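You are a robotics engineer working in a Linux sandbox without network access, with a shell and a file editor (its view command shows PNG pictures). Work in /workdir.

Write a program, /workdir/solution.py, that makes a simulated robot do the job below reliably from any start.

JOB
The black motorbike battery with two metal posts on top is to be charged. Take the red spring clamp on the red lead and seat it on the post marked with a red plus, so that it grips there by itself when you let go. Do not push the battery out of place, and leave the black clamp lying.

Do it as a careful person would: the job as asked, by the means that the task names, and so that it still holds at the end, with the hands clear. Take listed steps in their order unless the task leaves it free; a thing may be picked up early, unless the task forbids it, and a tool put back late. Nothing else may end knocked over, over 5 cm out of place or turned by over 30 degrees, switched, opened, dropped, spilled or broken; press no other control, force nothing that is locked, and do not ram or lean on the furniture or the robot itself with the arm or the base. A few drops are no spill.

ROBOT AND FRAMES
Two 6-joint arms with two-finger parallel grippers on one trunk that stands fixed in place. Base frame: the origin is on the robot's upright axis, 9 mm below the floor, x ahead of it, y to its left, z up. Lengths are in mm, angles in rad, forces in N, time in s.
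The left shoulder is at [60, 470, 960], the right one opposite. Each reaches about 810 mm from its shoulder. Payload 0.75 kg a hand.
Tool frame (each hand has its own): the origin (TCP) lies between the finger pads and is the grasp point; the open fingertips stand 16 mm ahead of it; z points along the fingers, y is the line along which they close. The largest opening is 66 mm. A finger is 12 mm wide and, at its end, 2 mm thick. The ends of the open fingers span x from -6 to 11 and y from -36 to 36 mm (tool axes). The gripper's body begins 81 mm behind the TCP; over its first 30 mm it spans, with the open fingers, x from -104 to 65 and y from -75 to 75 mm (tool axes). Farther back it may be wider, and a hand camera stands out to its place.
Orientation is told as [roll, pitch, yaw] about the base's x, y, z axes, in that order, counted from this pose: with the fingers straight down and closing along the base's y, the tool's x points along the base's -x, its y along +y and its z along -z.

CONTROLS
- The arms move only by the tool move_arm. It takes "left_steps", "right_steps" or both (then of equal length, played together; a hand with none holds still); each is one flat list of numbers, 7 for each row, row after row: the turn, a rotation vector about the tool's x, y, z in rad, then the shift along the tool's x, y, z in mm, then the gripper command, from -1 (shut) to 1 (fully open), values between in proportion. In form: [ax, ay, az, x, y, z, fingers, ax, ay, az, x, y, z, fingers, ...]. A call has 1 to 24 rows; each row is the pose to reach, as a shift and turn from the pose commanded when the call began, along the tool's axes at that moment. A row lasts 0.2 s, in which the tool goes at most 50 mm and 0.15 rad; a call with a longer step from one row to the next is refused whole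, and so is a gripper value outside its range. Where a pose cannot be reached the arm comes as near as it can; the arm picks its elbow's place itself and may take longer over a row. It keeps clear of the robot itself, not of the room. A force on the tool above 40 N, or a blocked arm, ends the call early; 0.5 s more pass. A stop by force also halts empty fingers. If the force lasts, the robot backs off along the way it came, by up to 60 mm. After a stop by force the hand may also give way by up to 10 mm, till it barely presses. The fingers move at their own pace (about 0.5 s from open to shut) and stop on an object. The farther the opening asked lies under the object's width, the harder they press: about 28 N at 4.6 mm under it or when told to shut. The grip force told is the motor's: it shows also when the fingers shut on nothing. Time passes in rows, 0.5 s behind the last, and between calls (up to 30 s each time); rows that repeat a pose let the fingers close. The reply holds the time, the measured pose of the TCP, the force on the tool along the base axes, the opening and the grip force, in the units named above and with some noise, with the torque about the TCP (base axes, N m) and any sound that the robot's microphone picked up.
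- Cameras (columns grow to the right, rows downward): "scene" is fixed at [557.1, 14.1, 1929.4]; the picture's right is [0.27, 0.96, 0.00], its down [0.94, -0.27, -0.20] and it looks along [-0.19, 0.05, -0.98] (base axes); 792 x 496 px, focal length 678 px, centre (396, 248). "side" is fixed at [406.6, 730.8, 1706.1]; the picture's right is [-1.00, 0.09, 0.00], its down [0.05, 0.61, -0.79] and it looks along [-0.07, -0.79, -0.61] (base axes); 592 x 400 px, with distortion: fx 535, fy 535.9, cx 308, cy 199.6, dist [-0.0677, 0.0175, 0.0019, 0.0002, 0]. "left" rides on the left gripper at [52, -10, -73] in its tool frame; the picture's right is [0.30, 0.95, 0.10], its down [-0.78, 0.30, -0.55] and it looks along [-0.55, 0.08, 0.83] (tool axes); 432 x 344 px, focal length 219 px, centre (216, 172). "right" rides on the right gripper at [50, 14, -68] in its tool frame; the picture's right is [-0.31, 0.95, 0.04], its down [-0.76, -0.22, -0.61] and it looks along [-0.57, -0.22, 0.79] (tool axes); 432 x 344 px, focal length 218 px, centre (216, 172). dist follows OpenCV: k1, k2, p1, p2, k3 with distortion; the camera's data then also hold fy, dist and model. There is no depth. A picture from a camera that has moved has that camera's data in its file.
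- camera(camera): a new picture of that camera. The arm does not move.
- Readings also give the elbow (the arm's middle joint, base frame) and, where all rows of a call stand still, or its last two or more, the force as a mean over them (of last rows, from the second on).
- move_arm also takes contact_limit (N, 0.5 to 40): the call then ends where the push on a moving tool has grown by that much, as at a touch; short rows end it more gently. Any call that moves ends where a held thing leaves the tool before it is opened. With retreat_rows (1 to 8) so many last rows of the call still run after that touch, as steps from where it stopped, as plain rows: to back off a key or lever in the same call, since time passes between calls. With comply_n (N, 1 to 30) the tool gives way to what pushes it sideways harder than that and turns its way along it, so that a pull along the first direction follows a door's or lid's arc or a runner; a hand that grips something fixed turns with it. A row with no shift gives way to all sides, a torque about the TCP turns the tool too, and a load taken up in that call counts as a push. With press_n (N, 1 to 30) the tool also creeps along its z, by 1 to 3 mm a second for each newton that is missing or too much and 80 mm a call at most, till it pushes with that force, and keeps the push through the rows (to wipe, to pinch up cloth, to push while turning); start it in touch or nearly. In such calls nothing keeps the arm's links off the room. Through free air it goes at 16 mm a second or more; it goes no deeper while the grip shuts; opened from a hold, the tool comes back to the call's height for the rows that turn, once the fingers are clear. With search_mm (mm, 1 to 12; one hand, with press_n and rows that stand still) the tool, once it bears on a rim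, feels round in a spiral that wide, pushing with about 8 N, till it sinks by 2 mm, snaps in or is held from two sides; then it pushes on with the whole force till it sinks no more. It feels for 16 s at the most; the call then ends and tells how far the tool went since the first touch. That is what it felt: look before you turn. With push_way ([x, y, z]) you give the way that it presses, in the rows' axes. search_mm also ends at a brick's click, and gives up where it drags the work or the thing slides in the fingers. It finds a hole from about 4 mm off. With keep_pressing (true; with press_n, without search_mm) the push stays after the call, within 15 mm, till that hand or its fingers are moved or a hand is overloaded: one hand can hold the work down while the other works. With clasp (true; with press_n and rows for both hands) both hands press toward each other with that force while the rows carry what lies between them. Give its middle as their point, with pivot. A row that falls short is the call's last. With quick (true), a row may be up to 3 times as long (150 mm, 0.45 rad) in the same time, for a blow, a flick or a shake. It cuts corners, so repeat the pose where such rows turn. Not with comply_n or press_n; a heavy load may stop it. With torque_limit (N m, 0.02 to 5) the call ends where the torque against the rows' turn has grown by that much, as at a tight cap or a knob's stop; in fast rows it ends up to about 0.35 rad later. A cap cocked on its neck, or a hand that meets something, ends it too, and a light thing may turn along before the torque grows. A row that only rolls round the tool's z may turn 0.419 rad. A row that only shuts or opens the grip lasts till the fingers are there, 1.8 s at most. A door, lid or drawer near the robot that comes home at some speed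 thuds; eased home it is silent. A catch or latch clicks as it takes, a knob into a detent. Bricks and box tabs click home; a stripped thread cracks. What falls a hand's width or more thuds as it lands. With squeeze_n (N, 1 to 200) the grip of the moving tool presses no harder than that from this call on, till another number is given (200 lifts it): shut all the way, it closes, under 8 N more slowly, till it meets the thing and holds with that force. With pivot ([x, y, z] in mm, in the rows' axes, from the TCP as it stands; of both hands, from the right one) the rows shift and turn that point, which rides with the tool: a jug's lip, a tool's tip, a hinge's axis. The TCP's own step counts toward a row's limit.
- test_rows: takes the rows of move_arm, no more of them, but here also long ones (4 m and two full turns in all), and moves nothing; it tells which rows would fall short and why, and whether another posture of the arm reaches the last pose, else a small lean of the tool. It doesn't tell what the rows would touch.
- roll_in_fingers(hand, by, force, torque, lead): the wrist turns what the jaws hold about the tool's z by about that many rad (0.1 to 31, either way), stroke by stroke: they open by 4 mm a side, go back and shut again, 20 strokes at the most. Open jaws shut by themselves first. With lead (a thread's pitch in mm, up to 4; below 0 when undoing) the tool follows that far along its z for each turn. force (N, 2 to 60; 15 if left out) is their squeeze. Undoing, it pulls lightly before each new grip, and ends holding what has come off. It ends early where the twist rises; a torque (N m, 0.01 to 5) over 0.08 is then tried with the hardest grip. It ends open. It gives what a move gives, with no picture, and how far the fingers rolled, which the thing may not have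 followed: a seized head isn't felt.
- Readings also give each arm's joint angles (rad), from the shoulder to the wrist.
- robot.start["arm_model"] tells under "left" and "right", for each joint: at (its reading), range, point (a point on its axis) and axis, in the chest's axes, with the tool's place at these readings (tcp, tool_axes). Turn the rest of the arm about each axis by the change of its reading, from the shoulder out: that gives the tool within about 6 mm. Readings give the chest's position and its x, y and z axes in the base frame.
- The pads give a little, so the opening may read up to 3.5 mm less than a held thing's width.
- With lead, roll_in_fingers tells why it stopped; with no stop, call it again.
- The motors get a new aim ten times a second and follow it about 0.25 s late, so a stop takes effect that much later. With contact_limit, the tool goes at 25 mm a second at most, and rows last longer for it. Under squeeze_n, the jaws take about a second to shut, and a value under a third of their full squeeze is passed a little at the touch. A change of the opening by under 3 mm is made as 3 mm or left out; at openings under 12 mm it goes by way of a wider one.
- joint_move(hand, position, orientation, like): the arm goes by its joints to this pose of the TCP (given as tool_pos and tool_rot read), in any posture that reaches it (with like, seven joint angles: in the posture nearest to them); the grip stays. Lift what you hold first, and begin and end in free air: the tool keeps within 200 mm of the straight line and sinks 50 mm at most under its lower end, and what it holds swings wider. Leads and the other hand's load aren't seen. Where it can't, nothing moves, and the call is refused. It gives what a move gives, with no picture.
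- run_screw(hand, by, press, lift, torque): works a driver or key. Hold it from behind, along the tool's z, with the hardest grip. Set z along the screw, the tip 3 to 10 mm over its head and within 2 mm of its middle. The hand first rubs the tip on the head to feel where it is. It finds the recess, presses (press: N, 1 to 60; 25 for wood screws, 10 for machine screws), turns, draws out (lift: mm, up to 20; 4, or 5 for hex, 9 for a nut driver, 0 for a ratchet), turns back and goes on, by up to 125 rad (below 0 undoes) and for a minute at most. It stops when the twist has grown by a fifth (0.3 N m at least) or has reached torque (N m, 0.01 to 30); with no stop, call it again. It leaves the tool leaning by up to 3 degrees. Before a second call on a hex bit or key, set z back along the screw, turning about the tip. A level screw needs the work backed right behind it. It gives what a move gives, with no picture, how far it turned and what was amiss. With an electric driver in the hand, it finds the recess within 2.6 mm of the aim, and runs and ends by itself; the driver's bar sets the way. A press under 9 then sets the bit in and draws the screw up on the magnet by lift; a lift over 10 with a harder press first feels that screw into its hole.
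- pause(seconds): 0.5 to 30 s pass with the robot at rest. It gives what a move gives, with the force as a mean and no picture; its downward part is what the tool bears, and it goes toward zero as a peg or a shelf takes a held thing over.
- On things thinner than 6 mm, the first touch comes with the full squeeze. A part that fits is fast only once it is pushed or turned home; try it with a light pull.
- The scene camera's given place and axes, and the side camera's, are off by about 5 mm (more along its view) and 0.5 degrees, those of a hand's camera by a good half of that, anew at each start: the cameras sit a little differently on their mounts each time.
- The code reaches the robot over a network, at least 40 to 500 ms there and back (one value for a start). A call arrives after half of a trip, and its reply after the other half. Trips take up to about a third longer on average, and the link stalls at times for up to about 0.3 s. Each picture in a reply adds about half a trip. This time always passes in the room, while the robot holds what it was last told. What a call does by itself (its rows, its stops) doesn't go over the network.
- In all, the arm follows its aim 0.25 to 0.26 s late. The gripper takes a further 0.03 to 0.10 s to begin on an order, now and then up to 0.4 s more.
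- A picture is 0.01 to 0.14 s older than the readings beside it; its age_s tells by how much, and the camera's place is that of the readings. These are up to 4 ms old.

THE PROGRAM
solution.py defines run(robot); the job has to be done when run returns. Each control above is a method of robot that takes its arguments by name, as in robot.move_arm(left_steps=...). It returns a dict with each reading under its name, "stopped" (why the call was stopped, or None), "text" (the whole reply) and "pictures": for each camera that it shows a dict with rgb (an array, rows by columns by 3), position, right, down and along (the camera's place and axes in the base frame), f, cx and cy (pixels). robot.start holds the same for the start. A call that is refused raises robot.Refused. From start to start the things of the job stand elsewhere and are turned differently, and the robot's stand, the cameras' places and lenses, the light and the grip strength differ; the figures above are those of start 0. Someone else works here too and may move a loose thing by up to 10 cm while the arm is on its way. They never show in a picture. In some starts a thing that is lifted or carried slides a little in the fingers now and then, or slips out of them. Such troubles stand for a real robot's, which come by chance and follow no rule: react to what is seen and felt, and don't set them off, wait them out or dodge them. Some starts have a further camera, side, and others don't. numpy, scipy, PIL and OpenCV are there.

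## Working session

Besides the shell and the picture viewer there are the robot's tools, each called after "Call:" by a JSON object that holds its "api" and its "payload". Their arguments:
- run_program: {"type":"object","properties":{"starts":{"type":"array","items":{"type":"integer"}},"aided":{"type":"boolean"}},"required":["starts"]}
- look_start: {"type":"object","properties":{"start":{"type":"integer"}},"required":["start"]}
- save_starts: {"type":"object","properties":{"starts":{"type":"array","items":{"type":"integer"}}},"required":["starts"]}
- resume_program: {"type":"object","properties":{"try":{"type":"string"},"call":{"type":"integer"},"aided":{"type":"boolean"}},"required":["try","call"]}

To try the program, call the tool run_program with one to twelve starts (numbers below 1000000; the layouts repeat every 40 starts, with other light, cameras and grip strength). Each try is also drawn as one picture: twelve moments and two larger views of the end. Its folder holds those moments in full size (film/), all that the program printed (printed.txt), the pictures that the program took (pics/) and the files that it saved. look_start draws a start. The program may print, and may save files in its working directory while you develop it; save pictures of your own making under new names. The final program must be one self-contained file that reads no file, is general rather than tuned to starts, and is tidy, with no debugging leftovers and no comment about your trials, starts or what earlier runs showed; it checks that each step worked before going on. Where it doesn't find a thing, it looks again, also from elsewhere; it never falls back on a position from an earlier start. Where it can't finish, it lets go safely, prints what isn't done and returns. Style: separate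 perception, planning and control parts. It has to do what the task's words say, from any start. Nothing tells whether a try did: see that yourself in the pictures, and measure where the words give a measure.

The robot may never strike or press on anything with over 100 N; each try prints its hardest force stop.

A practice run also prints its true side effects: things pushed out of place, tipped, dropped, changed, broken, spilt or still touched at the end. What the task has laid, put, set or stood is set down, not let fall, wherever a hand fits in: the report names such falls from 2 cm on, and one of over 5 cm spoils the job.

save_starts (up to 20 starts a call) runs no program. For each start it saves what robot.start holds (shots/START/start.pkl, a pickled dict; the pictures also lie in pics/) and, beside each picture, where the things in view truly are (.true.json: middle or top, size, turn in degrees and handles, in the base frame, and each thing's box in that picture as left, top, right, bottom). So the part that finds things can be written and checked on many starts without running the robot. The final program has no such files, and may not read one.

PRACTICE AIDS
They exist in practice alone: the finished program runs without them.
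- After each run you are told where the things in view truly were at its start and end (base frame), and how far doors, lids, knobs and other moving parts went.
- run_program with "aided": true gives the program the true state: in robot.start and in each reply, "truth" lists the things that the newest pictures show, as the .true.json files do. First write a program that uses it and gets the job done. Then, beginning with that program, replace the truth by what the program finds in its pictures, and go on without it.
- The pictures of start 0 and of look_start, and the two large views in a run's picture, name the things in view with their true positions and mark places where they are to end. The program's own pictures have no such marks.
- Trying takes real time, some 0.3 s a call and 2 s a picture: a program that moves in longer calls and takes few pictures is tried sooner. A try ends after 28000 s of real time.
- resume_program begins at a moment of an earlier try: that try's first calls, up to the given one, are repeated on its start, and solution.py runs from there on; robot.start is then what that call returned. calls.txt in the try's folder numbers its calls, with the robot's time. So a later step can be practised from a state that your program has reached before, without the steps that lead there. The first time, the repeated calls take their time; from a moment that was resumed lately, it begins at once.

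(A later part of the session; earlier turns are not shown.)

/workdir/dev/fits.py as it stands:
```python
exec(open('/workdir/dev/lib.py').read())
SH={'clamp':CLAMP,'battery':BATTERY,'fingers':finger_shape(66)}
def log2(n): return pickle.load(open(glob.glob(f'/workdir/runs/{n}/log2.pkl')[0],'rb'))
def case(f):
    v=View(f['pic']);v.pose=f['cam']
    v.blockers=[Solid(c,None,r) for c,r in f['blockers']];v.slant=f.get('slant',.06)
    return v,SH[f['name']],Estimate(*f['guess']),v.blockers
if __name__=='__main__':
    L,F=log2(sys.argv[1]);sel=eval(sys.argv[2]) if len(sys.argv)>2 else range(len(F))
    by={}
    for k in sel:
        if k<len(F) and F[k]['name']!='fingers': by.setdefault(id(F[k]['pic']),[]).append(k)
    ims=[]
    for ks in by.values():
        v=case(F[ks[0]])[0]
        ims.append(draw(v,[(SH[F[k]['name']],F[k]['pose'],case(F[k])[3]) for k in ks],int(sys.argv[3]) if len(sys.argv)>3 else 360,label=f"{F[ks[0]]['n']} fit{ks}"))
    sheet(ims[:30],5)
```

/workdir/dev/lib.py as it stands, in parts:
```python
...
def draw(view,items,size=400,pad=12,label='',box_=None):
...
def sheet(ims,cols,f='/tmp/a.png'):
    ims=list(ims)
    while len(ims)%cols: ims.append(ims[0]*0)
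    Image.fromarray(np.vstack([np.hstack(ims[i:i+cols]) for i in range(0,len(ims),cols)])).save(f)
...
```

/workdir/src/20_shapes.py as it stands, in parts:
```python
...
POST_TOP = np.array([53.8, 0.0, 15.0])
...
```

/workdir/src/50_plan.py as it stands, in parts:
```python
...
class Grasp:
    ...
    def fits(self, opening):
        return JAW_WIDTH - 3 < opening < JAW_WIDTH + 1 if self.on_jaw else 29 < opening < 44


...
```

```bash
cd /workdir && cat src/35_find.py src/30_fit.py
```

```text
def colour_matches(view, shape, resting, plane, radius, count=3, cell=2.5):
    """Poses on a frame's xy plane at which the shape's red and blue parts suit the view."""
    steps = np.arange(-radius, radius, cell)
    places = moved(plane, np.dstack(np.meshgrid(steps, steps, 0)))
    pixels, seen = view.project(places), view.shows(places)
    tints = {colour: np.clip(sample(view.tint(colour), pixels), 0, 0.5) * seen
             for colour in {part.finish.colour for part in shape} - {None}}
    steps = np.arange(-40, 41) * cell
    window = np.dstack(np.meshgrid(steps, steps, 0))
    turns = [turn(Z * yaw) @ resting for yaw in np.arange(48) * np.pi / 24]
    best, best_turn = np.zeros(seen.shape), np.zeros(seen.shape, int)
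    for index, axes in enumerate(turns):
        scores = []
        for colour, tint in tints.items():
            away = np.min([part.distance(window @ axes) for part in shape
                           if part.finish.colour == colour], axis=0)
            inside, around = away < 1.5, (away > 3) & (away < 12)
            scores.append(cv2.filter2D(tint, -1, inside / inside.sum() - around / around.sum(),
                                       borderType=cv2.BORDER_CONSTANT))
        score = np.min(scores, axis=0)
        best_turn[score > best] = index
        best = np.maximum(best, score)
    matches = []
    least = max(0.05, 0.6 * best.max())
    while len(matches) < count and best.max() > least:
        peak = np.unravel_index(best.argmax(), best.shape)
        matches.append(pose(plane[:3, :3] @ turns[best_turn[peak]], places[peak]))
        best[norm(places - places[peak]) < 40] = 0
    return matches


def best_fit(view, shape, guesses, least=CONVINCING):
    """The best of the fits that begin at these guesses, or None where none is good enough."""
    fits = [fit_pose(view, shape, guess) for guess in guesses]
    return max((fit for fit in fits if fit.quality > least), key=lambda fit: fit.quality, default=None)


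def find(view, shape, resting, expected, radius):
    """Look for a thing at its expected pose and, resting on the same plane, within a radius."""
    guesses = [Estimate(expected, spread(8, 0.04)).loosened(0, view.slant, view.pose)]
    for where in colour_matches(view, shape, resting, expected @ pose(resting.T), radius):
        sight = np.append(moved(inverse(where), view.pose[:3, 3]), 0 * X) * (0.01 + 1.3 * view.slant)
        tilt = view.slant + (0.04 if shape is CLAMP else 0)
        guesses.append(Estimate(where, spread(2.5, (tilt, tilt, 0.06)) + np.outer(sight, sight)))
    return best_fit(view, shape, guesses)


class HandCamera:
    """A hand's camera. How it sits on its bracket is taken from the look of the open fingers."""

    def __init__(self, robot, arm):
        self.robot, self.arm = robot, arm
        view = View(robot.start['pictures'][arm.side])
        self.given_mount = self.mount = inverse(arm.tool) @ view.pose
        self.trust = 0.5
        self.calibrate(view, arm.tool)

    def calibrate(self, view, tool):
        fingers = fit_pose(view, finger_shape(self.arm.opening), Estimate(tool, spread(3, 0.005)))
        if fingers.quality > self.trust:
            self.trust, self.mount = fingers.quality, inverse(fingers.pose) @ view.pose
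        self.upper_edge = self.mount[:3, :3] @ unit(Z - Y * view.centre[1] / view.focal[1])

    def look(self):
        view = take_view(self.robot, self.arm.side)
        view.tool = view.pose @ inverse(self.given_mount)
        if self.trust < 0.9 and self.arm.opening > FULL_OPENING - 3:
            self.calibrate(view, view.tool)
        view.pose, view.slant = view.tool @ self.mount, 0.06
        view.blockers = placed(finger_shape(self.arm.opening, 0.5), view.tool)
        return view


def take_view(robot, camera):
    return View(robot.camera(camera=camera)['pictures'][camera])


def pinched(tool, held, slide, play):
    """A guess at a held clamp's pose. The shut fingers centre it and square it up but for some
    play, while it may have pivoted between them and slid, most of all up or down."""
    along = unit(held[:3, 2] * (1, 0, 1))
    across = np.sign(held[1, 1]) * Y
    where = pose(np.array([np.cross(across, along), across, along]).T, held[:3, 3] * (1, 0, 1))
    upright = pose(turn(Y * np.arctan2(tool[2, 0], tool[2, 2])), PAD)
    guess = Estimate(where, spread((0.01, 20 * play, 0.01), play))
    return guess.loosened((slide / 5, 0, slide), slide / 30 * Y, upright).placed(tool)


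class Track:
    """A thing at rest, followed through a hand's views. The arm's readings drift against the
    room as it moves, so the thing's pose is kept as the latest readings would have it."""

    def __init__(self, shape, estimate, tool):
        self.shape, self.estimate, self.tool = shape, estimate, tool

    @property
    def pose(self):
        return self.estimate.pose

    def update(self, view):
        """Take in a new view; tells whether it showed the thing."""
        way, swing = apart(self.tool, view.tool)
        guess = self.estimate.loosened(0.8 + 0.06 * way + 5 * swing,
                                       0.008 + 0.0001 * way + 0.05 * swing, view.tool)
        fit = best_fit(view, self.shape, [guess], PLAUSIBLE)
        self.estimate, self.tool = fit or guess, view.tool
        return fit is not None


# ==================================================================================================
# Perception
# ==================================================================================================

PLAUSIBLE, CONVINCING = 0.5, 0.62


class View:
    """A picture with its camera's lens and pose, the angle by which that pose may be off, the
    parts known to stand in the way and, for a hand's camera, the tool's pose."""

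    def __init__(self, picture):
        axes = np.array([picture['right'], picture['down'], picture['along']]).T
        self.pose = pose(turn(turn_vector(axes)), picture['position'])
        self.rgb = np.asarray(picture['rgb'], np.float32)
        self.size = np.array(self.rgb.shape[1::-1])
        self.focal = np.array([picture['f'], picture.get('fy', picture['f'])])
        self.centre = np.array([picture['cx'], picture['cy']]) - 0.5
        self.distortion = picture.get('dist', np.zeros(5))
        self.slant, self.blockers, self.tool = 0.02, [], None

    def distort(self, flat):
        k1, k2, p1, p2, k3 = self.distortion
        x, y = np.moveaxis(np.clip(flat, -1.5, 1.5), -1, 0)
        r2 = x * x + y * y
        radial = r2 * (k1 + r2 * (k2 + r2 * k3))
        return flat + np.stack([x * radial + 2 * p1 * x * y + p2 * (r2 + 2 * x * x),
                                y * radial + 2 * p2 * x * y + p1 * (r2 + 2 * y * y)], axis=-1)

    def depth(self, points):
        return (points - self.pose[:3, 3]) @ self.pose[:3, 2]

    def project(self, points):
        local = moved(inverse(self.pose), points)
        flat = local[..., :2] / np.maximum(local[..., 2:], 1e-3)
        return self.distort(flat) * self.focal + self.centre

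    def shows(self, points, margin=3):
        pixels = self.project(points)
        seen = np.all((pixels >= margin) & (pixels <= self.size - 1 - margin), axis=-1)
        seen &= self.depth(points) > 15
        for blocker in self.blockers:
            seen &= ~blocker.hides(self.pose[:3, 3], points)
        return seen

    def tint(self, colour):
        """How red or how blue each pixel is, from about 0 to 1."""
        r, g, b = cv2.split(cv2.GaussianBlur(self.rgb, (0, 0), 0.7))
        if colour == 'red':
            return (r - np.maximum(g, b) - np.maximum(g - b, 0)) / (r + 25)
        return (b - np.maximum(r, 0.8 * g)) / (b + 25)


def sample(image, pixels):
    return cv2.remap(image, pixels.astype(np.float32), None, cv2.INTER_LINEAR,
                     borderMode=cv2.BORDER_REPLICATE)


@dataclass
class Estimate:
    """A pose, its covariance (shift, then turn, in the thing's axes) and how well a picture
    bore it out, from 0 to 1."""
    pose: np.ndarray
    covariance: np.ndarray
    quality: float = 0.0

    def placed(self, where):
        return Estimate(where @ self.pose, self.covariance, self.quality)

    def loosened(self, shift, angle, frame):
        """The estimate after an unknown small shift and turn of a frame that carries it."""
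        local = inverse(self.pose) @ frame
        axes, lever = local[:3, :3], np.cross(np.eye(3), local[:3, 3])
        carry = np.block([[axes, lever @ axes], [0 * axes, axes]])
        return Estimate(self.pose, self.covariance + carry @ spread(shift, angle) @ carry.T)


def spread(shift, angle):
    return np.diag(np.concatenate([np.ones(3) * shift, np.ones(3) * angle]) ** 2)


def nudged(where, step):
    return where @ pose(turn(step[3:]), step[:3])


class Outline:
    """Points along the edges that a view should show of a shape at a given pose."""

    def __init__(self, view, shape, where):
        pieces = [self.trace(view, part, shape, where) for part in shape]
        points, normals = (np.concatenate(column) for column in zip(*pieces))
        parts = np.repeat(shape, [len(piece[0]) for piece in pieces])
        places = moved(where, points)
        keep = view.shows(places)
        points, self.normals, parts = points[keep], normals[keep], parts[keep]
        self.pixels = view.project(places[keep])
        self.pixels_per_mm = view.focal[0] / view.depth(places[keep])
        self.finishes = np.array([part.finish for part in parts])
        self.weights = np.array([finish.weight for finish in self.finishes])
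        self.step_out = np.array([finish.step_out for finish in self.finishes], np.float32)
        self.any_change = np.array([finish.any_change for finish in self.finishes], np.float32)
        self.motion = np.stack([(view.project(moved(nudged(where, step), points)) - self.pixels) / 1e-4
                                for step in np.eye(6) * 1e-4], axis=-1)

    @staticmethod
    def trace(view, part, shape, where, spacing=3.0):
        """A part's edge points that stand out from the other parts, and their normals in the view."""
        eye = moved(inverse(where), view.pose[:3, 3])
        edges = part.visible_edges(eye)
        sights = unit(edges - eye)
        counts = (norm(sights[:, 1] - sights[:, 0]) * view.focal[0] / spacing + 0.3).astype(int)
        first, last = edges.repeat(counts, axis=0).swapaxes(0, 1)
        share = np.concatenate([np.zeros(0), *[(np.arange(n) + 0.8) / (n + 0.6) for n in counts]])
        share /= share + (1 - share) * norm(last - eye) / norm(first - eye)
        along = last - first
        points = first + along * share[:, None]
        inward = unit(part.corners.mean(axis=0) - points)
        here, ahead, inside = (view.project(moved(where, points + 0.01 * step))
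                               for step in (0, unit(along), inward))
        normals = unit((ahead - here)[:, ::-1] * [1, -1])
        normals *= np.where(np.sum(normals * (inside - here), axis=1) > 0, -1, 1)[:, None]
        lost = np.zeros(len(points), bool)
        for other in shape:
            if other is not part:
                beyond = 10 if other.finish is part.finish else 1
                lost |= other.hides(eye, eye + beyond * (points - eye))
        return points[~lost], normals[~lost]

    def contrast(self, change):
        """How strongly colour changes across the outline (..., point, rgb) look like its edge."""
        return np.maximum(np.einsum('...i,...i', change, self.step_out),
                          np.sqrt(np.einsum('...i,...i', change, change)) * self.any_change)

    def measure(self, view, reach):
        """For each point, how far out the picture's edge lies (px), and whether there is one."""
        offsets = np.arange(-np.ceil(reach) - 1, np.ceil(reach) + 1.1, 0.5)
        across = self.pixels + offsets[:, None, None] * self.normals
        tangents = self.normals[:, ::-1] * [1, -1]
        profile = np.mean([sample(view.rgb, across + k * tangents) for k in (-1, 0, 1)], axis=0)
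        contrast, offsets = self.contrast(profile[2:] - profile[:-2]), offsets[2:-2]
        before, middle, after = contrast[:-2], contrast[1:-1], contrast[2:]
        merit = np.sqrt(middle) * np.exp(-0.7 * (offsets[:, None] / reach) ** 2)
        merit *= (middle >= before) & (middle > after) & (middle > 4)
        best = merit.argmax(axis=0), np.arange(len(self.pixels))
        bend = np.maximum(2 * middle[best] - before[best] - after[best], 1e-6)
        fraction = np.clip((after[best] - before[best]) / (2 * bend), -0.5, 0.5)
        return offsets[best[0]] + 0.5 * fraction, merit[best] > 0

    def quality(self, view, agrees):
        """From 0 to 1: how far the finishes in view have their edges and their colours."""
        step = self.normals * np.clip(1.5 * self.pixels_per_mm, 1, 2)[:, None]
        edges, colours = [], []
        for finish in set(self.finishes):
            own = self.finishes == finish
            if own.sum() >= 6:
                edges.append(agrees[own].mean())
                if finish.colour:
                    inside, outside = sample(view.tint(finish.colour), self.pixels + [-step, 2 * step])
                    colours.append(np.mean(((inside > 0.1) & (outside < 0.6 * inside))[own]))
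        if not edges:
            return 0.0
        return (np.mean(edges) + min(colours or edges)) / 2


def search_pose(view, shape, guess, count=200):
    """The pose within a guess's spread whose outline lies best on the picture's edges,
    found by differential evolution on an ever sharper picture."""
    random = np.random.default_rng(0)
    root = np.linalg.cholesky(guess.covariance)
    steps, leader = 1.3 * random.standard_normal((10 * count, 6)), np.zeros(6)
    for blur in (3, 2.2, 1.6, 1.2, 0.9):
        outline = Outline(view, shape, nudged(guess.pose, root @ leader))
        if len(outline.pixels) < 10:
            break
        soft, out = cv2.GaussianBlur(view.rgb, (0, 0), blur), blur * outline.normals

        def score(steps):
            pixels = outline.pixels + np.tensordot(steps - leader, outline.motion @ root, (1, 2))
            contrast = outline.contrast(sample(soft, pixels + out) - sample(soft, pixels - out))
            return contrast / (contrast + 30) @ outline.weights - 0.3 * np.sum(steps**2, axis=1)

        scores = score(steps)
        order = np.argsort(-scores)[:count]
        steps, scores = steps[order], scores[order]
        for _ in range(10):
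            one, other = steps[random.integers(count, size=(2, count))]
            good = steps[random.choice(np.argsort(-scores)[:count // 6], count)]
            young = steps + random.uniform(0.4, 0.9, (count, 1)) * (good - steps + one - other)
            young_scores = score(young)
            better = young_scores > scores
            steps[better], scores[better] = young[better], young_scores[better]
        leader = steps[scores.argmax()].copy()
    return nudged(guess.pose, root @ leader)


def fit_pose(view, shape, guess):
    """Refine a guess by laying the shape's outline on the picture's edges."""
    where = search_pose(view, shape, guess)
    prior = np.linalg.inv(guess.covariance)
    for reach in (3, 3, 2.5, 2, 2, 1.5, 1.5):
        outline = Outline(view, shape, where)
        if len(outline.pixels) < 10:
            return Estimate(guess.pose, guess.covariance)
        offsets, found = outline.measure(view, reach)
        slopes = np.einsum('pi,pij->pj', outline.normals, outline.motion)
        change = inverse(guess.pose) @ where
        pull = prior @ np.concatenate([change[:3, 3], turn_vector(change)])
        step = np.zeros(6)
        for _ in range(4):
            misfit = (offsets - slopes @ step) / (0.3 * reach)
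            weights = found * outline.weights / (1 + misfit ** 2)
            information = prior + (slopes.T * weights) @ slopes
            step = np.linalg.solve(information, slopes.T @ (weights * offsets) - pull)
        where = nudged(where, step)
    agrees = found & (np.abs(offsets - slopes @ step) < 1.0)
    return Estimate(where, np.linalg.inv(information), outline.quality(view, agrees))
```

```bash
cd /workdir && export OMP_NUM_THREADS=1 OPENBLAS_NUM_THREADS=1 && cat dev/full.py && python dev/full.py 640 2 None 021_start47:24,26,28,3 ; ls dev
```

```text
exec(open('/workdir/dev/fits.py').read().split("if __name__")[0])
# full.py size cols box run:n,n run:n
size,cols,bx=int(sys.argv[1]),int(sys.argv[2]),eval(sys.argv[3])
ims=[]
for a in sys.argv[4:]:
  run,ns=a.split(':');L,F=log2(run)
  for n in map(int,ns.split(',')):
    ks=[k for k,f in enumerate(F) if f['n']==n and f['name']!='fingers']
    ks=list({F[k]['name']:k for k in sorted(ks,key=lambda k:sum(F[k]['support']))}.values())
    if ks: v=case(F[ks[0]])[0]
    else: v=View(list(L[n][1]['pictures'].values())[0])
    items=[(SH[F[k]['name']],F[k]['pose'],case(F[k])[3]) for k in ks]
    if not items: items=[(CLAMP,v.pose@pose(place=(0,0,-500)),())]
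    ims.append(draw(v,items,size,label=f"{run} {n} fit{ks}",box_=bx or (*(v.size/2),v.size.max()/2)))
sheet(ims,cols)
an1.py
an2.py
base.py
cal_b.py
cal_b2.py
cal_b3.py
cal_b4.py
cal_c.py
cal_c2.py
cal_c3.py
cal_f.py
cal_f2.py
e1.py
e2.py
e3.py
e4.py
e5.py
e6.py
e7.py
ed.py
err.py
ev.py
ev2.py
ev3.py
fits.py
full.py
gold.pkl
gold.py
hand_m.py
kin.py
lib.py
model.py
mont.py
seat.py
sum.py
sum.sh
t_dq.py
t_facet.py
t_find.py
t_find2.py
t_find3.py
t_flip.py
t_held.py
t_plan.py
t_plan2.py
t_plan3.py
t_push.py
t_seed.py
tail.py
```

View /tmp/a.png

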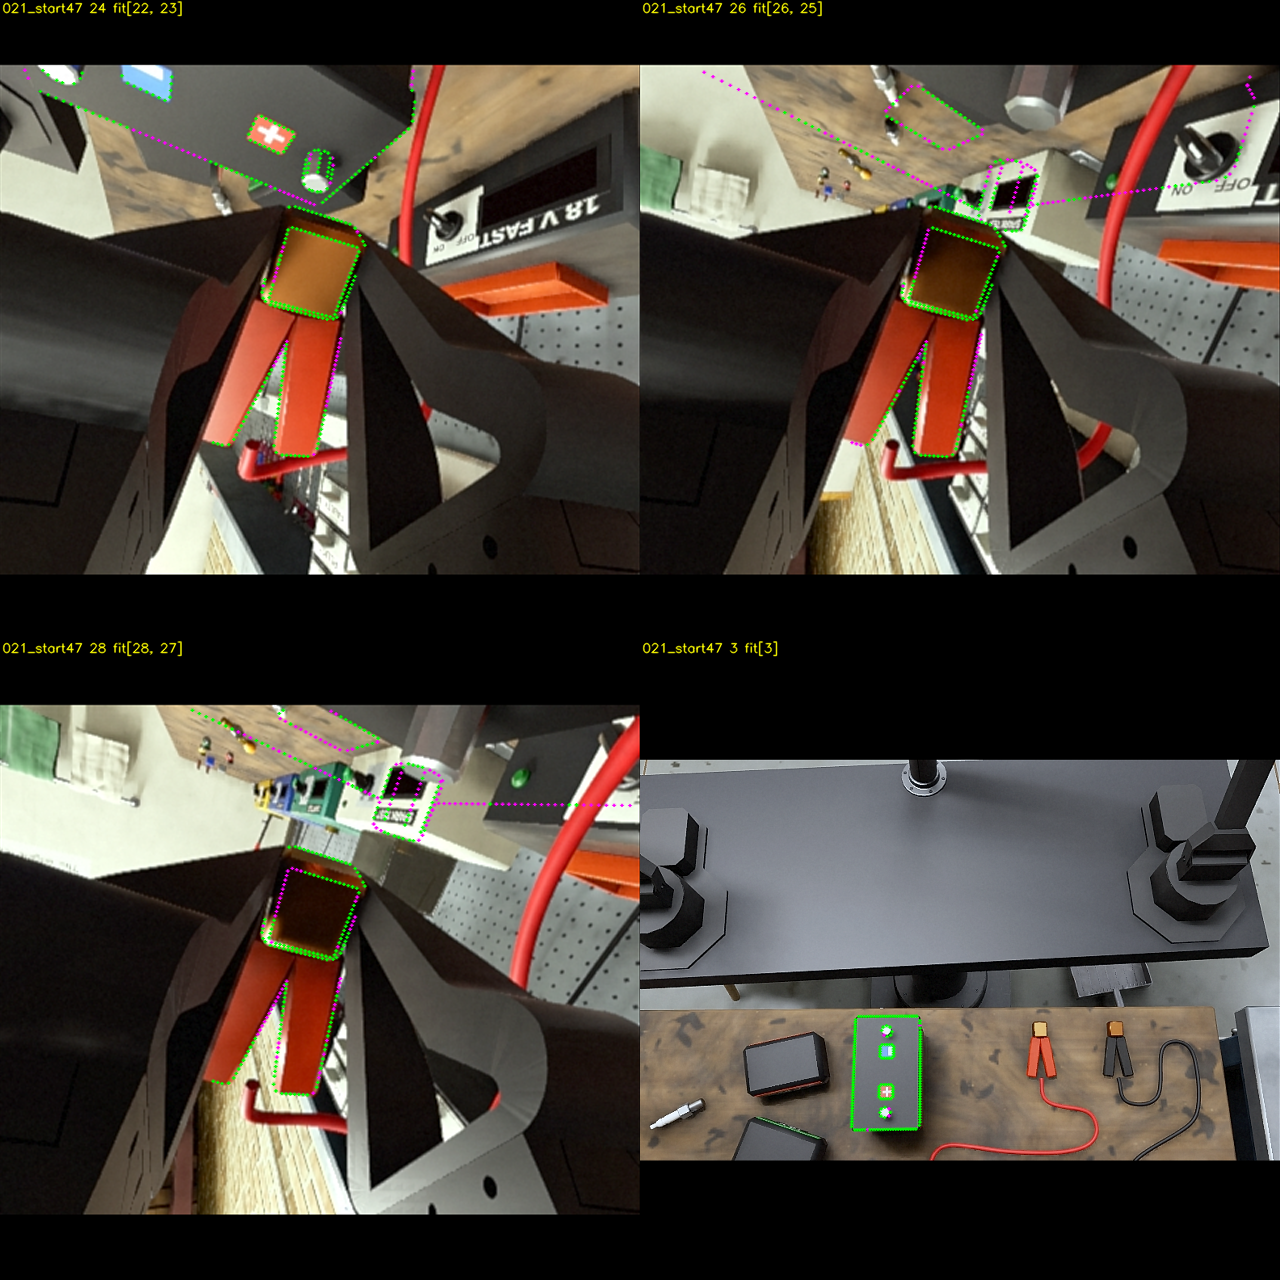

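```bash
cd /workdir && cat dev/fits.py; cat src/50_plan.py
```

```text
exec(open('/workdir/dev/lib.py').read())
SH={'clamp':CLAMP,'battery':BATTERY,'fingers':finger_shape(66)}
def log2(n): return pickle.load(open(glob.glob(f'/workdir/runs/{n}/log2.pkl')[0],'rb'))
def case(f):
    v=View(f['pic']);v.pose=f['cam']
    v.blockers=[Solid(c,None,r) for c,r in f['blockers']];v.slant=f.get('slant',.06)
    return v,SH[f['name']],Estimate(*f['guess']),v.blockers
if __name__=='__main__':
    L,F=log2(sys.argv[1]);sel=eval(sys.argv[2]) if len(sys.argv)>2 else range(len(F))
    by={}
    for k in sel:
        if k<len(F) and F[k]['name']!='fingers': by.setdefault(id(F[k]['pic']),[]).append(k)
    ims=[]
    for ks in by.values():
        v=case(F[ks[0]])[0]
        ims.append(draw(v,[(SH[F[k]['name']],F[k]['pose'],case(F[k])[3]) for k in ks],int(sys.argv[3]) if len(sys.argv)>3 else 360,label=f"{F[ks[0]]['n']} fit{ks}"))
    sheet(ims[:30],5)
# ==================================================================================================
# Planning
# ==================================================================================================


class Kinematics:
    """One arm: waist, shoulder, elbow, forearm roll, wrist bend and hand roll, all zero with the
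    arm stretched out ahead. The limits keep the wrist bent, away from its singular posture."""
    AXES = (Z, Y, Y, X, Y, X)
    LOWEST = np.array([-2.9, -3.0, 0.2, -2.9, 0.3, -2.95])
    HIGHEST = np.array([2.9, -0.2, 2.8, 2.9, 2.15, 2.95])

    def __init__(self, start, side):
        model = start['arm_model'][side]
        points = np.array([*model['point'], model['tcp']]) + start['chest position']
        self.shoulder = points[1]
        self.upper, self.fore, self.palm = norm(np.diff(points[1::2], axis=0))

    def chain(self, joints):
        """The tool's pose, and each joint's axis and place."""
        turned, place = np.eye(3), self.shoulder
        axes, places = [], []
        for axis, angle, link in zip(self.AXES, joints, (0, self.upper, self.fore, 0, 0, self.palm)):
            axes.append(turned @ axis)
            places.append(place)
            turned = turned @ turn(axis * angle)
            place = place + turned[:, 0] * link
        return pose(turned @ turn(Y * np.pi / 2), place), np.array(axes), np.array(places)

    def tool(self, joints):
        return self.chain(joints)[0]

    def jacobian(self, joints):
        tool, axes, places = self.chain(joints)
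        return np.hstack([np.cross(axes, tool[:3, 3] - places), axes]).T

    def joints(self, tool):
        """The joint angles for a tool pose; out of reach, the elbow comes out straight."""
        wrist = tool[:3, 3] - self.palm * tool[:3, 2] - self.shoulder
        upper, fore = self.upper, self.fore
        elbow = np.arccos(np.clip((wrist @ wrist - upper**2 - fore**2) / (2 * upper * fore), -1, 1))
        lift = (-np.arcsin(unit(wrist)[2])
                - np.arctan2(fore * np.sin(elbow), upper + fore * np.cos(elbow)))
        forearm = turn(Z * heading(wrist)) @ turn(Y * (lift + elbow))
        hand = forearm.T @ tool[:3, :3] @ turn(-Y * np.pi / 2)
        return np.array([heading(wrist), lift, elbow, np.arctan2(hand[1, 0], -hand[2, 0]),
                         np.arccos(np.clip(hand[0, 0], -1, 1)), np.arctan2(hand[0, 1], hand[0, 2])])

    def strain(self, tool):
        """A cost that grows as elbow or wrist straighten; infinite out of reach."""
        joints = self.joints(tool)
        if np.any((joints < self.LOWEST) | (joints > self.HIGHEST)):
            return np.inf
        return 6 * max(0, 0.9 - joints[2]) ** 2 + 8 * max(0, 0.6 - joints[4]) ** 2

    def drawn_in(self, tool, elbow=0.65):
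        """The pose, shifted level towards the shoulder if the elbow would be straighter than this."""
        wrist = tool[:3, 3] - self.palm * tool[:3, 2] - self.shoulder
        reach = (self.upper + self.fore) * np.cos(elbow / 2)
        excess = norm(wrist[:2]) - np.sqrt(max(reach**2 - wrist[2] ** 2, 0))
        return shifted(tool, -max(excess, 0) * unit(wrist * (1, 1, 0)))

    def aloft(self, waist=0.0):
        """A pose well above the work, from which the hand's camera looks over the bench."""
        hand = pose(turn(-0.4 * Y) @ FINGERS_DOWN, (260, 0, 250))
        return pose(turn(Z * waist), self.shoulder) @ hand


@lru_cache
def hand_points(opening):
    """Points on the hand's surface, in the tool frame: fingers, rail, camera, bracket and wrist."""
    def span(low, high):
        return np.linspace(low, high, 2 + int(abs(high - low) // 15))
    finger = finger_shape(opening)[0].corners
    half = np.vstack([np.linspace(finger[:4], finger[4:], 7).reshape(-1, 3),
                      grid(span(-25, 26), span(opening / 2, opening / 2 + 30), [-70]),
                      grid(span(-34, 34), span(0, 35), (-81, -108)),
                      grid(span(-27, 27), [55], (-81, -108)),
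                      grid(span(-20, 20), [75], (-81, -95, -108)),
                      grid(span(40, 66), span(0, 28), (-63, -85)),
                      grid(span(-112, -35), span(0, 23), (-82, -135)),
                      grid(span(-32, 32), span(0, 34), span(-125, -215))])
    return np.vstack([half, half * (1, -1, 1)])


def clearance(points, obstacles):
    return min((obstacle.distance(points).min() for obstacle in obstacles), default=np.inf)


def crowding(tool, opening, obstacles):
    """A cost that grows as the hand nears an obstacle; infinite where they might touch."""
    room = clearance(moved(tool, hand_points(opening)), obstacles)
    return 0.01 * max(0, 18 - room) ** 2 if room > 5 else np.inf


def standing_above(clamp, battery):
    """The battery's parts that reach higher than a lying clamp's middle."""
    return [part for part in placed(BATTERY, battery) if part.corners[:, 2].max() > clamp[2, 3]]


def cheapest(options):
    """The (cost, choice) pair of least cost; the choice is None where all costs are infinite."""
    return min([(np.inf, None), *options], key=lambda option: option[0])


def route(kinematics, start, goal, points, obstacles):
    """Joint postures from start to goal, the shoulder raised as the carried points need it."""
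    @lru_cache
    def risk(begin, end):
        way = np.subtract(end, begin)
        count = int(norm(way) / 0.04) + 1
        rooms = [clearance(moved(kinematics.tool(begin + share * way), points), obstacles)
                 for share in np.arange(0.5, count) / count]
        return norm(way) * np.mean(np.maximum(4.5 - np.array(rooms) / 10, 0) ** 3)

    options = []
    for first, last in grid(*[(0, 0.1, 0.2, 0.32, 0.5)] * 2):
        stops = [start, start - first * np.eye(6)[1], goal - last * np.eye(6)[1], goal]
        risks = [risk(tuple(begin), tuple(end)) for begin, end in zip(stops, stops[1:])]
        options.append((first + last + sum(risks), stops[1:]))
    return cheapest(options)[1]


@dataclass(frozen=True)
class Grasp:
    """A pinch across the clamp's jaw or handles. The fingers come from the clamp's x side, point
    towards its jaw by tilt, and lean about its length."""
    on_jaw: bool
    tilt: float
    lean: float = 0.0

    @property
    def opening(self):
        return 42.0 if self.on_jaw else 60.0

    @property
    def pose(self):
        """The tool's pose in the clamp's frame."""
        axes = turn(Z * self.lean) @ turn(-Y * self.tilt) @ np.array([-Z, -Y, -X]).T
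        underside, along = (-JAW_THICKNESS / 2, 9.5 - 13 * self.tilt) if self.on_jaw else (-7, 52)
        height = underside + 1 + abs(np.sin(self.lean)) * self.opening / 2
        return pose(axes, np.array([height, height * np.tan(self.lean), along]) - axes @ FINGERTIP)

    def fits(self, opening):
        return JAW_WIDTH - 3 < opening < JAW_WIDTH + 1 if self.on_jaw else 29 < opening < 44


def pick_up_options(kinematics, clamp, obstacles, on_jaw, tilt):
    for lean in np.linspace(-0.4, 0.4, 9):
        grasp = Grasp(on_jaw, tilt, lean)
        tool = clamp @ grasp.pose
        cost = kinematics.strain(tool) + (10 if on_jaw else 30) * lean**2
        if cost < np.inf:
            yield cost + crowding(tool, grasp.opening, obstacles), grasp


def on_post(battery, yaw, height=0.0):
    """The pose of the clamp standing upright on the plus post, or this far above it."""
    return battery @ pose(turn(Z * yaw), POST_TOP + Z * height)


def plan_seat(kinematics, held, battery):
    """The cost and yaw of the best way to stand a clamp, held at this pose, on the post. The
    fingers must not point upward, and the hand keeps off the far side, where the lead runs."""
    obstacles = placed([part for part in BATTERY if part.distance(POST_TOP) > 2], battery)
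    options = []
    for yaw in np.arange(72) * np.pi / 36:
        tool = on_post(battery, yaw) @ inverse(held)
        ahead, _, upward = tool[:3, 2]
        cost = 2 * kinematics.strain(tool) + 0.1 * kinematics.joints(tool)[4] + 2 * max(0, 0.4 - ahead) ** 2
        if cost < np.inf and upward < 0.12:
            options.append((cost + crowding(tool, JAW_WIDTH, obstacles), yaw))
    return cheapest(options)


def plan_view(kinematics, camera, held, battery, yaw, pitch):
    """A pose, with the fingers pitched down by about this much, that shows the lid past the clamp."""
    eye = camera.mount[:3, 3]
    sight = unit(camera.upper_edge + unit(held[:3, 3] - eye))
    options = []
    for nod, swing, distance in grid(np.linspace(0.3, 1.0, 8), (-0.3, 0, 0.3), (150, 185, 230)):
        axes = (on_post(battery, yaw + swing) @ Grasp(True, nod).pose)[:3, :3]
        tool = pose(axes, moved(battery, POST_TOP * 0.6) - axes @ (eye + distance * sight))
        cost = 4 * (nod - pitch) ** 2 + 3 * swing**2 + abs(distance - 185) / 200
        options.append((cost + kinematics.strain(tool), tool))
    return cheapest(options)[1]


def plan_hover(camera, held, seat, pitch):
    """The tool's pose, pitched down by at least this much, with the jaw as low over its seat as
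    lets the camera still look down on the lid."""
    pitch = max(pitch, tilt_of(held))
    tool = pose(turn((tilt_of(held) - pitch) * Y)) @ inverse(held)
    eye_above_lid = 12 + 45 * max(0, pitch)
    height = eye_above_lid - POST_TOP[2] - (tool @ camera.mount)[2, 3]
    return seat @ shifted(tool, max(height, 12) * Z)


TAKE_OVER = Grasp(True, 0.35)


def plan_handover(giver, taker, held, clamp, battery):
    """The cost and pose of the clamp upright in the air between the hands, facing the taker."""
    middle = np.array([clamp[0, 3], (giver.shoulder + taker.shoulder)[1] / 2, battery[2, 3] + 100])
    facing, obstacles = heading(taker.shoulder - giver.shoulder), placed(BATTERY, battery)
    options = []
    for x, y, z, swing in grid((0, 40, 80), (-60, 0, 60), (0, 40), (-0.3, 0, 0.3)):
        where = pose(turn(Z * (facing + swing)), middle + (x, y, z))
        giving = where @ HALF_TURN @ inverse(held)
        cost = giver.strain(giving) + taker.strain(where @ TAKE_OVER.pose)
        if cost < np.inf:
            cost += (80 - x + z) / 200 + swing**2 + crowding(shifted(giving, -20 * Z), FULL_OPENING, obstacles)
            options.append((cost, where))
    return cheapest(options)


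def plan_pick_up(arms, clamp, battery):
    """The arm and grasp to begin with: by the jaw to seat the clamp directly, else by the handles
    to hand it over, else in any way that lets it be laid somewhere better."""
    obstacles, options = standing_above(clamp, battery), []
    for arm, other in (arms, arms[::-1]):
        own, others = arm.kinematics, other.kinematics
        for on_jaw, tilt in itertools.product((True, False), np.linspace(-0.3, 0.45, 11)):
            cost, grasp = cheapest(pick_up_options(own, clamp, obstacles, on_jaw, tilt))
            if cost >= cheapest(options)[0]:
                continue
            held = inverse(Grasp(on_jaw, tilt).pose)
            if on_jaw:
                onward = plan_seat(own, held, battery)[0] + 4 * (tilt - 0.35) ** 2
            elif cost + 2 < cheapest(options)[0] and tilt < 0.1:
                onward = (2 + tilt**2 + plan_handover(own, others, held, clamp, battery)[0]
                          + plan_seat(others, inverse(TAKE_OVER.pose), battery)[0])
            else:
                continue
            options.append((cost + min(onward, 8 + tilt**2), (arm, grasp)))
    return cheapest(options)


def plan_put_down(kinematics, held, clamp, battery):
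    """The tool's poses for laying the clamp near where it lay or, failing that, on the lid. Where
    its handles hang down, they touch first and the hand comes down in an arc about their ends."""
    droop = max(0, -0.1 - tilt_of(held))
    flat = pivoted(held, droop)
    spots = [(np.hypot(x, y) / 150 + abs(swing), pose(turn(Z * swing) @ clamp[:3, :3], clamp[:3, 3] + (x, y, 0)))
             for x, y, swing in grid((0, 30), (-50, -25, 0, 25, 50), (-0.6, 0, 0.6))]
    spots += [(5, battery @ pose(turn(Z * yaw)) @ pose(LYING, (-42, 0, JAW_THICKNESS / 2)))
              for yaw in np.outer((1, -1), (0.8, 1.2, 1.6, 2.0, 2.4)).flat]
    options = []
    for (cost, spot), lean in itertools.product(spots, (-0.4, -0.2, 0, 0.2, 0.4)):
        tool = spot @ pose(turn(Z * lean), 15 * abs(lean) * X) @ inverse(flat)
        cost += kinematics.strain(tool) + 10 * lean**2
        if cost < cheapest(options)[0]:
            arc = [shifted(tool, tool[:3, :3] @ moved(flat - pivoted(held, angle), HANDLE_ENDS))
                   for angle in np.linspace(0, droop, 6)]
            options.append((cost + crowding(tool, 50.0, standing_above(spot, battery)), arc))
    return cheapest(options)[1]
```

```bash
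cd /workdir && cat src/20_shapes.py src/70_control.py; cat dev/tail.py; cat dev/ev2.py
```

```text
# ==================================================================================================
# Shapes
# ==================================================================================================

# Clamp frame: origin on the jaw's end face, z towards the handles, y across them, x up as it lies.
JAW_THICKNESS, JAW_WIDTH, JAW_LENGTH = 18.0, 22.0, 24.0
HANDLE_ENDS = np.array([0.0, 0.0, 84.0])
LYING = turn(Y * (np.pi / 2 + 0.07)) @ turn(Z * np.pi)

# Battery frame: origin in the middle of the lid, x towards the plus post, z up.
BATTERY_HEIGHT = 121.0
POST_TOP = np.array([53.8, 0.0, 15.0])

# Tool frame: origin between the pads, z along the fingers, y as they close, x to the camera's side.
FINGERTIP = np.array([3.3, 0.0, 16.2])
PAD = np.array([3.0, 0.0, 7.0])
FULL_OPENING = 66.0


@dataclass(eq=False)
class Finish:
    """How a part looks: how much its outline counts, the usual change of red, green and blue on
    stepping out of it, how much any other change counts, and its colour if that is a telling one."""
    weight: float
    step_out: tuple = (0, 0, 0)
    any_change: float = 0.0
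    colour: str = None
    faceted: bool = False


COPPER = Finish(1.0, any_change=0.6)
FACE = Finish(1.0, any_change=0.6)
HANDLE = Finish(1.0, (-1, 0.7, 0.3), colour='red')
CASE = Finish(0.7, (0.4, 0.4, 0.2), any_change=0.25)
POST = Finish(1.5, any_change=0.6, faceted=True)
PLUS = Finish(2.0, (-1, 0.2, 0.1), colour='red')
MINUS = Finish(2.0, (0.3, 0, -1), colour='blue')
FINGER = Finish(1.0, (0.6, 0.4, 0.2))


def bevelled_box(size, middle, finish, bevel, axes=np.eye(3)):
    sizes = np.subtract(size, 2 * bevel * (1 - np.eye(3)))
    return Solid(np.vstack([box(each, middle, axes) for each in sizes]), finish)


def clamp_shape():
    jaw = bevelled_box((JAW_THICKNESS, JAW_WIDTH, JAW_LENGTH), Z * JAW_LENGTH / 2, COPPER, 2.0)
    face = Solid(box((0.02, JAW_WIDTH - 4, JAW_LENGTH - 4), (JAW_THICKNESS / 2 + 0.05, 0, JAW_LENGTH / 2)), FACE)
    handles = [bevelled_box((8.0, 16.0, 61.8), (0, 11.0 * side, 54.4), HANDLE, 2.0,
                            turn(-0.16 * side * X)) for side in (1, -1)]
    return [jaw, face, *handles]


def battery_shape():
    shape = [bevelled_box((151.4, 89, 17.5), (0, 0, -8.75), CASE, 1.5),
             bevelled_box((147.8, 85.5, 106), (0, 0, 53 - BATTERY_HEIGHT), CASE, 1.2)]
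    profile = np.array([(7, 0, 0), (7, 0, POST_TOP[2] - 0.9), (6.1, 0, POST_TOP[2])])
    post = np.vstack([profile @ turn(Z * angle) for angle in np.arange(0.5, 8) * np.pi / 4])
    for side, mark in ((1, PLUS), (-1, MINUS)):
        shape.append(Solid(post + side * POST_TOP[0] * X, POST))
        shape.append(Solid(box((18.5, 18.5, 0.1), (side * POST_TOP[0] / 2, 0, 0.6)), mark))
    return shape


def finger_shape(opening, rounding=0.0):
    """The two wedge-shaped fingers."""
    tip = grid((-1.8, 8.4), (0, 0.4), [FINGERTIP[2]])
    root = tip + 75 * grid((-0.302, 0.229), (0.07, 0.36), [-1])
    corners = np.vstack([tip, root]) + Y * opening / 2
    return [Solid(corners * (1, side, 1), FINGER, rounding) for side in (1, -1)]


def tilt_of(held):
    """How far the fingers point towards the jaw of a clamp at this pose in the tool frame."""
    return np.arctan2(-held[2, 2], -held[0, 2])


def pivoted(held, angle):
    """The held clamp's pose once it has pivoted between the pads to that much more tilt."""
    return pose(turn(-angle * Y), PAD) @ shifted(held, -PAD)


def placed(shape, where):
    return [part.placed(where) for part in shape]


CLAMP, BATTERY = clamp_shape(), battery_shape()


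# ==================================================================================================
# Control
# ==================================================================================================


class Setback(Exception):
    """A step did not work out."""


class Unfit(Setback):
    """The job cannot be done with the present hold on the clamp."""


class Arm:
    """Moves one arm. Its joints are soft and stick, so exact poses are always entered from the
    same side, with the command set off by what the readings show to be missing."""
    STIFFNESS = np.array([150, 145, 300, 50, 50, 20]) * 1000.0  # N mm / rad
    STICKING = np.array([0.012, 0.045, 0.025, 0.015, 0.015, 0.015])

    def __init__(self, robot, side):
        self.robot, self.side = robot, side
        self.kinematics = Kinematics(robot.start, side)
        self.readings = robot.start
        self.command = self.tool
        self.fingers = 1.0
        self.offset = np.zeros(6)
        self.heard = ''
        self.camera = HandCamera(robot, self)

    @property
    def tool(self):
        axes = Rotation.from_euler('xyz', self.readings[self.side + '_tool_rot']).as_matrix()
        return pose(axes @ FINGERS_DOWN, self.readings[self.side + '_tool_pos'])

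    @property
    def opening(self):
        return self.readings[self.side + '_finger_gap']

    @property
    def force(self):
        latest = self.readings[self.side + '_force']
        return np.array(self.readings.get(self.side + '_mean force', latest))

    def play(self, tools):
        """Command one pose a row."""
        for first in range(0, len(tools), 24):
            batch = tools[first:first + 24]
            steps = [inverse(self.command) @ tool for tool in batch]
            rows = np.ravel([[*turn_vector(step), *step[:3, 3], self.fingers] for step in steps])
            try:
                self.readings = self.robot.move_arm(**{self.side + '_steps': rows.tolist()})
            except self.robot.Refused as refusal:
                raise Setback(f'the {self.side} arm refused a move: {refusal}') from refusal
            self.heard += str(self.readings.get('heard', ''))
            self.command = batch[-1]
            if self.readings['stopped'] or np.any(apart(self.command, self.tool) > (120, 0.4)):
                self.command = self.tool
                raise Setback(f"the {self.side} arm: {self.readings['stopped'] or 'fell short'}")

    def glide(self, *postures, pace=25.0, rest=1):
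        """Go through joint postures, at most pace mm a row, and rest for some rows."""
        here, path = self.kinematics.joints(self.command), []
        for there in postures:
            rates = np.array([self.kinematics.jacobian(joints) @ (there - here)
                              for joints in np.linspace(here, there, 5)])
            rows = max(norm(rates[:, :3]).max() / pace, norm(rates[:, 3:]).max() / 0.1)
            path.extend(np.linspace(here, there, int(rows) + 2)[1:])
            here = there
        self.play([self.kinematics.tool(joints) for joints in path + [here] * rest])

    def posture(self, tool):
        joints = self.kinematics.joints(tool)
        if np.any((joints < Kinematics.LOWEST - 0.1) | (joints > Kinematics.HIGHEST + 0.04)):
            raise Setback(f'the {self.side} arm cannot reach there')
        return joints

    def settle(self, tool, tolerance):
        """Come down on a pose, again and again until the readings are within tolerance of it."""
        goal = self.posture(tool)
        upward = np.linalg.solve(self.kinematics.jacobian(goal), np.append(Z, 0 * Z))
        run_up = 12 * upward + np.where(upward > -1e-9, 1, -1) * self.STICKING
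        for gain in (1.0, 0.7, 0.5, 0.5):
            aim = goal + self.offset
            self.glide(aim + run_up, aim + run_up, aim, pace=10)
            missing = goal - self.kinematics.joints(self.tool)
            self.offset = np.clip(self.offset + gain * missing, -0.06, 0.06)
            if norm((self.tool - tool)[:3, 3] * (1, 1, 0.5)) < tolerance:
                break

    def press(self, tool, force):
        """From settled just above a pose, bear on what is there with about this force."""
        goal = self.posture(tool)
        give = force @ self.kinematics.jacobian(goal)[:3] / self.STIFFNESS
        self.glide(goal + self.offset + give, pace=4, rest=3)

    def touch_down(self, way):
        """Follow poses down to a little above the last, then feel for what bears the hand."""
        above = [shifted(tool, max(0, (way[-1] - tool)[2, 3] + 24) * Z) for tool in way]
        self.glide(*[self.posture(self.kinematics.drawn_in(tool, 0.3)) for tool in above], pace=10)
        self.settle(above[-1], 5)
        start = self.tool
        for depth in range(4, 50, 4):
            self.press(shifted(start, -depth * Z), 0 * Z)
            if (start - self.tool)[2, 3] < depth - 7:
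                break

    def set_opening(self, opening):
        self.fingers = 2 * opening / FULL_OPENING - 1
        self.play([self.command] * 4)




# ---------------------------------------------------------------- development only
import pickle, time, traceback
np.set_printoptions(precision=2, suppress=True, linewidth=200)
_run, _fit = run, fit_pose
FITS = []
def fit_pose(view, shape, guess):
    e = _fit(view, shape, guess); blockers = view.blockers
    name = 'clamp' if shape is CLAMP else 'battery' if shape is BATTERY else 'fingers'
    d = inverse(guess.pose) @ e.pose
    FITS.append(dict(n=len(LOG) - 1, pic=view.pic, cam=view.pose.copy(), name=name, guess=(guess.pose, guess.covariance), pose=e.pose, cov=e.covariance, support=[e.quality], slant=view.slant,
                     blockers=[(b.corners, b.rounding) for b in blockers]))
    print(f'      fit{len(FITS) - 1}', name, e.pose[:3, 3].round(1), 'd', d[:3, 3].round(1), (turn_vector(d) * 57.3).round(1), 'Q', round(float(e.quality), 2))
    return e
_vinit = View.__init__
def _vi(self, picture):
    _vinit(self, picture); self.pic = picture
View.__init__ = _vi
LOG = []
class Proxy:
    def __init__(s, robot):
        s.r = robot; s.start = robot.start; s.Refused = robot.Refused; LOG.append(('start', robot.start))
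    def move_arm(s, **kw):
        r = s.r.move_arm(**kw); LOG.append(('move', r)); h = 'left' if 'left_steps' in kw else 'right'
        who = [f.name for f in traceback.extract_stack()][-5:-2]
        print(len(LOG) - 1, h[0], '>'.join(w for w in who if w != 'glide'), r['clock'], r[h + '_tool_pos'], 'e,w', round(r[h + '_joint angles'][3] - .197, 2), r[h + '_joint angles'][5], 'F', r.get(h + '_mean force', r[h + '_force']), 'gap', r[h + '_finger_gap'], r['stopped'] or '', r.get('heard', ''))
        return r
    def camera(s, **kw):
        r = s.r.camera(**kw); LOG.append(('cam', r))
        print(len(LOG) - 1, 'cam', kw['camera'], *[(t['centre'], t['yaw'], t['tilt']) for t in r.get('truth', []) if t['name'] in ('charging clamp', 'motorbike battery') and (t['name'][0] == 'm' or t['centre'][2] > 915)])
        return r
    def __getattr__(s, k): return getattr(s.r, k)
def run(robot):
    try: _run(Proxy(robot))
    finally:
        print('cpu', time.process_time())
        print(' ' * 4000)
        pickle.dump((LOG, FITS), open('log2.pkl', 'wb'))
exec(open('/workdir/dev/t_dq.py').read().split("if __name__=='__main__':\n  for")[0])
from multiprocessing import Pool
cv2.setNumThreads(1)
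import os
RUNS=sorted(os.path.basename(d) for g in os.environ.get('R','01[89]_*,02*').split(',') for d in glob.glob('/workdir/runs/'+g) if '019_start13' not in d)
def ref(run):
    L,F=log2(run)
    for t,r in L[::-1]:
        c=[t for t in r.get('truth',[]) if t['name']=='charging clamp' and t['centre'][2]>950]
        if c: return np.array(c[0]['centre'])
ALL=[(run,S,ref(run)) for run in RUNS for S in seqs(run) if len(S)>=4]
def one(k):
    run,S,seat=ALL[k];rows=[];tr=None
    for r in S[:9]:
        v=case(r['B'])[0];v.tool=r['tool'];b=r['b']
        if tr is None: tr=Track(BATTERY,fit_pose(v,BATTERY,Estimate(*r['B']['guess'])),v.tool);ok=True
        else: ok=tr.update(v)
        if r['C']['support'][0]<.6 or r['c']['tilt']>45: continue
        Rb=turn(Z*np.radians(b['yaw']))
        s=seat if b['tilt'] else np.add(b['centre'],Rb@(54,0,111.3))
        true=Rb.T@(r['c']['centre']-s)
        est=moved(inverse(tr.pose)@r['C']['pose'],Z*42.3)-POST_TOP-Z*42.3
        ax=turn(Z*np.radians(r['c']['yaw']+270-b['yaw'])).T
        rows.append((r['n'],-np.arcsin((inverse(tr.pose)@r['tool'])[2,2]),*(ax@(est-true)),tr.estimate.quality))
    return np.array(rows)
def report(verbose=True):
    with Pool(2) as p: R=p.map(one,range(len(ALL)))
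    if verbose:
      for (run,S,_),r in zip(ALL,R):
        print(run[-7:],'|'.join('p%.2f %4.1f %4.1f q%.0f'%(a[1],a[2],a[3],a[5]*10) for a in r[:7]))
    fin=np.vstack([r[3:5] for r in R]);v1=np.vstack([r[1:2] for r in R])
    print('rms final',np.sqrt((fin[:,2:5]**2).mean(0)),'mean',fin[:,2:5].mean(0),'v1',np.sqrt((v1[:,2:5]**2).mean(0)),'unseen',sum((r[:,5]==0).sum() for r in R))
if __name__=='__main__': report()
```

```bash
cd /workdir && export OMP_NUM_THREADS=1 OPENBLAS_NUM_THREADS=1 && cat > dev/t_prior.py <<'E'
exec(open('/workdir/dev/fits.py').read().split("if __name__")[0])
L,F=log2(sys.argv[1]);ims=[]
for k in eval(sys.argv[2]):
    v,sh,g,b=case(F[k])
    print(k,np.sqrt(np.diag(g.covariance)))
    J=np.hstack([np.eye(3),-np.cross(np.eye(3),POST_TOP)]);print(' post sd',np.sqrt(np.diag(J@g.covariance@J.T)))
    ims.append(draw(v,[(sh,g.pose,b)],560,label=f"prior {k}",box_=(*(v.size/2),v.size.max()/2)))
sheet(ims,2)
E
python dev/t_prior.py 021_start47 '[26,28]'; cat dev/lib.py | head -30
```

```text
26 [7.24 7.45 7.25 0.03 0.03 0.03]
 post sd [7.14 7.15 7.05]
28 [7.55 7.8  7.57 0.04 0.04 0.04]
 post sd [7.43 7.44 7.32]
import glob,pickle,sys,json,time
for _f in sorted(glob.glob('/workdir/src/[0-9]*.py')): exec(compile(open(_f).read(),_f,'exec'))
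from PIL import Image
np.set_printoptions(precision=2,suppress=True,linewidth=200)
def TP(r,h): return pose(Rotation.from_euler('xyz', r[h + '_tool_rot']).as_matrix() @ FINGERS_DOWN, r[h + '_tool_pos'])
def shot(s): return pickle.load(open(f'/workdir/shots/{s}/start.pkl','rb'))
def log(n): return pickle.load(open(glob.glob(f'/workdir/runs/{n}*/log.pkl' if '_' not in n else f'/workdir/runs/{n}/log.pkl')[0],'rb'))
def pics(n,cam):
    out={};last={}
    for i,(t,r) in enumerate(log(n)):
        last={**last,**r}
        if cam in r.get('pictures',{}): out[i]=(r['pictures'][cam],last)
    return out
def draw(view,items,size=400,pad=12,label='',box_=None):
    ols=[]
    for sh,w,*b in items:
        view.blockers=list(b[0]) if b else [];ols.append(Outline(view,sh,w))
    P=np.vstack([o.pixels for o in ols])
    if len(P)==0: P=np.array([[0,0],view.size])
    c=(P.min(0)+P.max(0))/2;r=(P.max(0)-P.min(0)).max()/2+pad
    if box_ is not None: c,r=np.array(box_[:2]),box_[2]
    k=size/2/r
    M=np.array([[k,0,size/2-k*c[0]],[0,k,size/2-k*c[1]]])
    im=cv2.warpAffine(((view.rgb/255)**.8*255).astype('u1'),M,(size,size),flags=cv2.INTER_CUBIC)
    for o in ols:
        if not len(o.pixels): continue
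        off,f=o.measure(view,1.5)
        for p,g in zip(o.pixels,f&(abs(off)<1)):
            q=(M@[*p,1]*16).astype(int);cv2.circle(im,(int(q[0]),int(q[1])),18,(0,255,0) if g else (255,0,255),-1,cv2.LINE_AA,4)
    cv2.putText(im,label,(2,12),0,.42,(255,255,0),1,cv2.LINE_AA)
```

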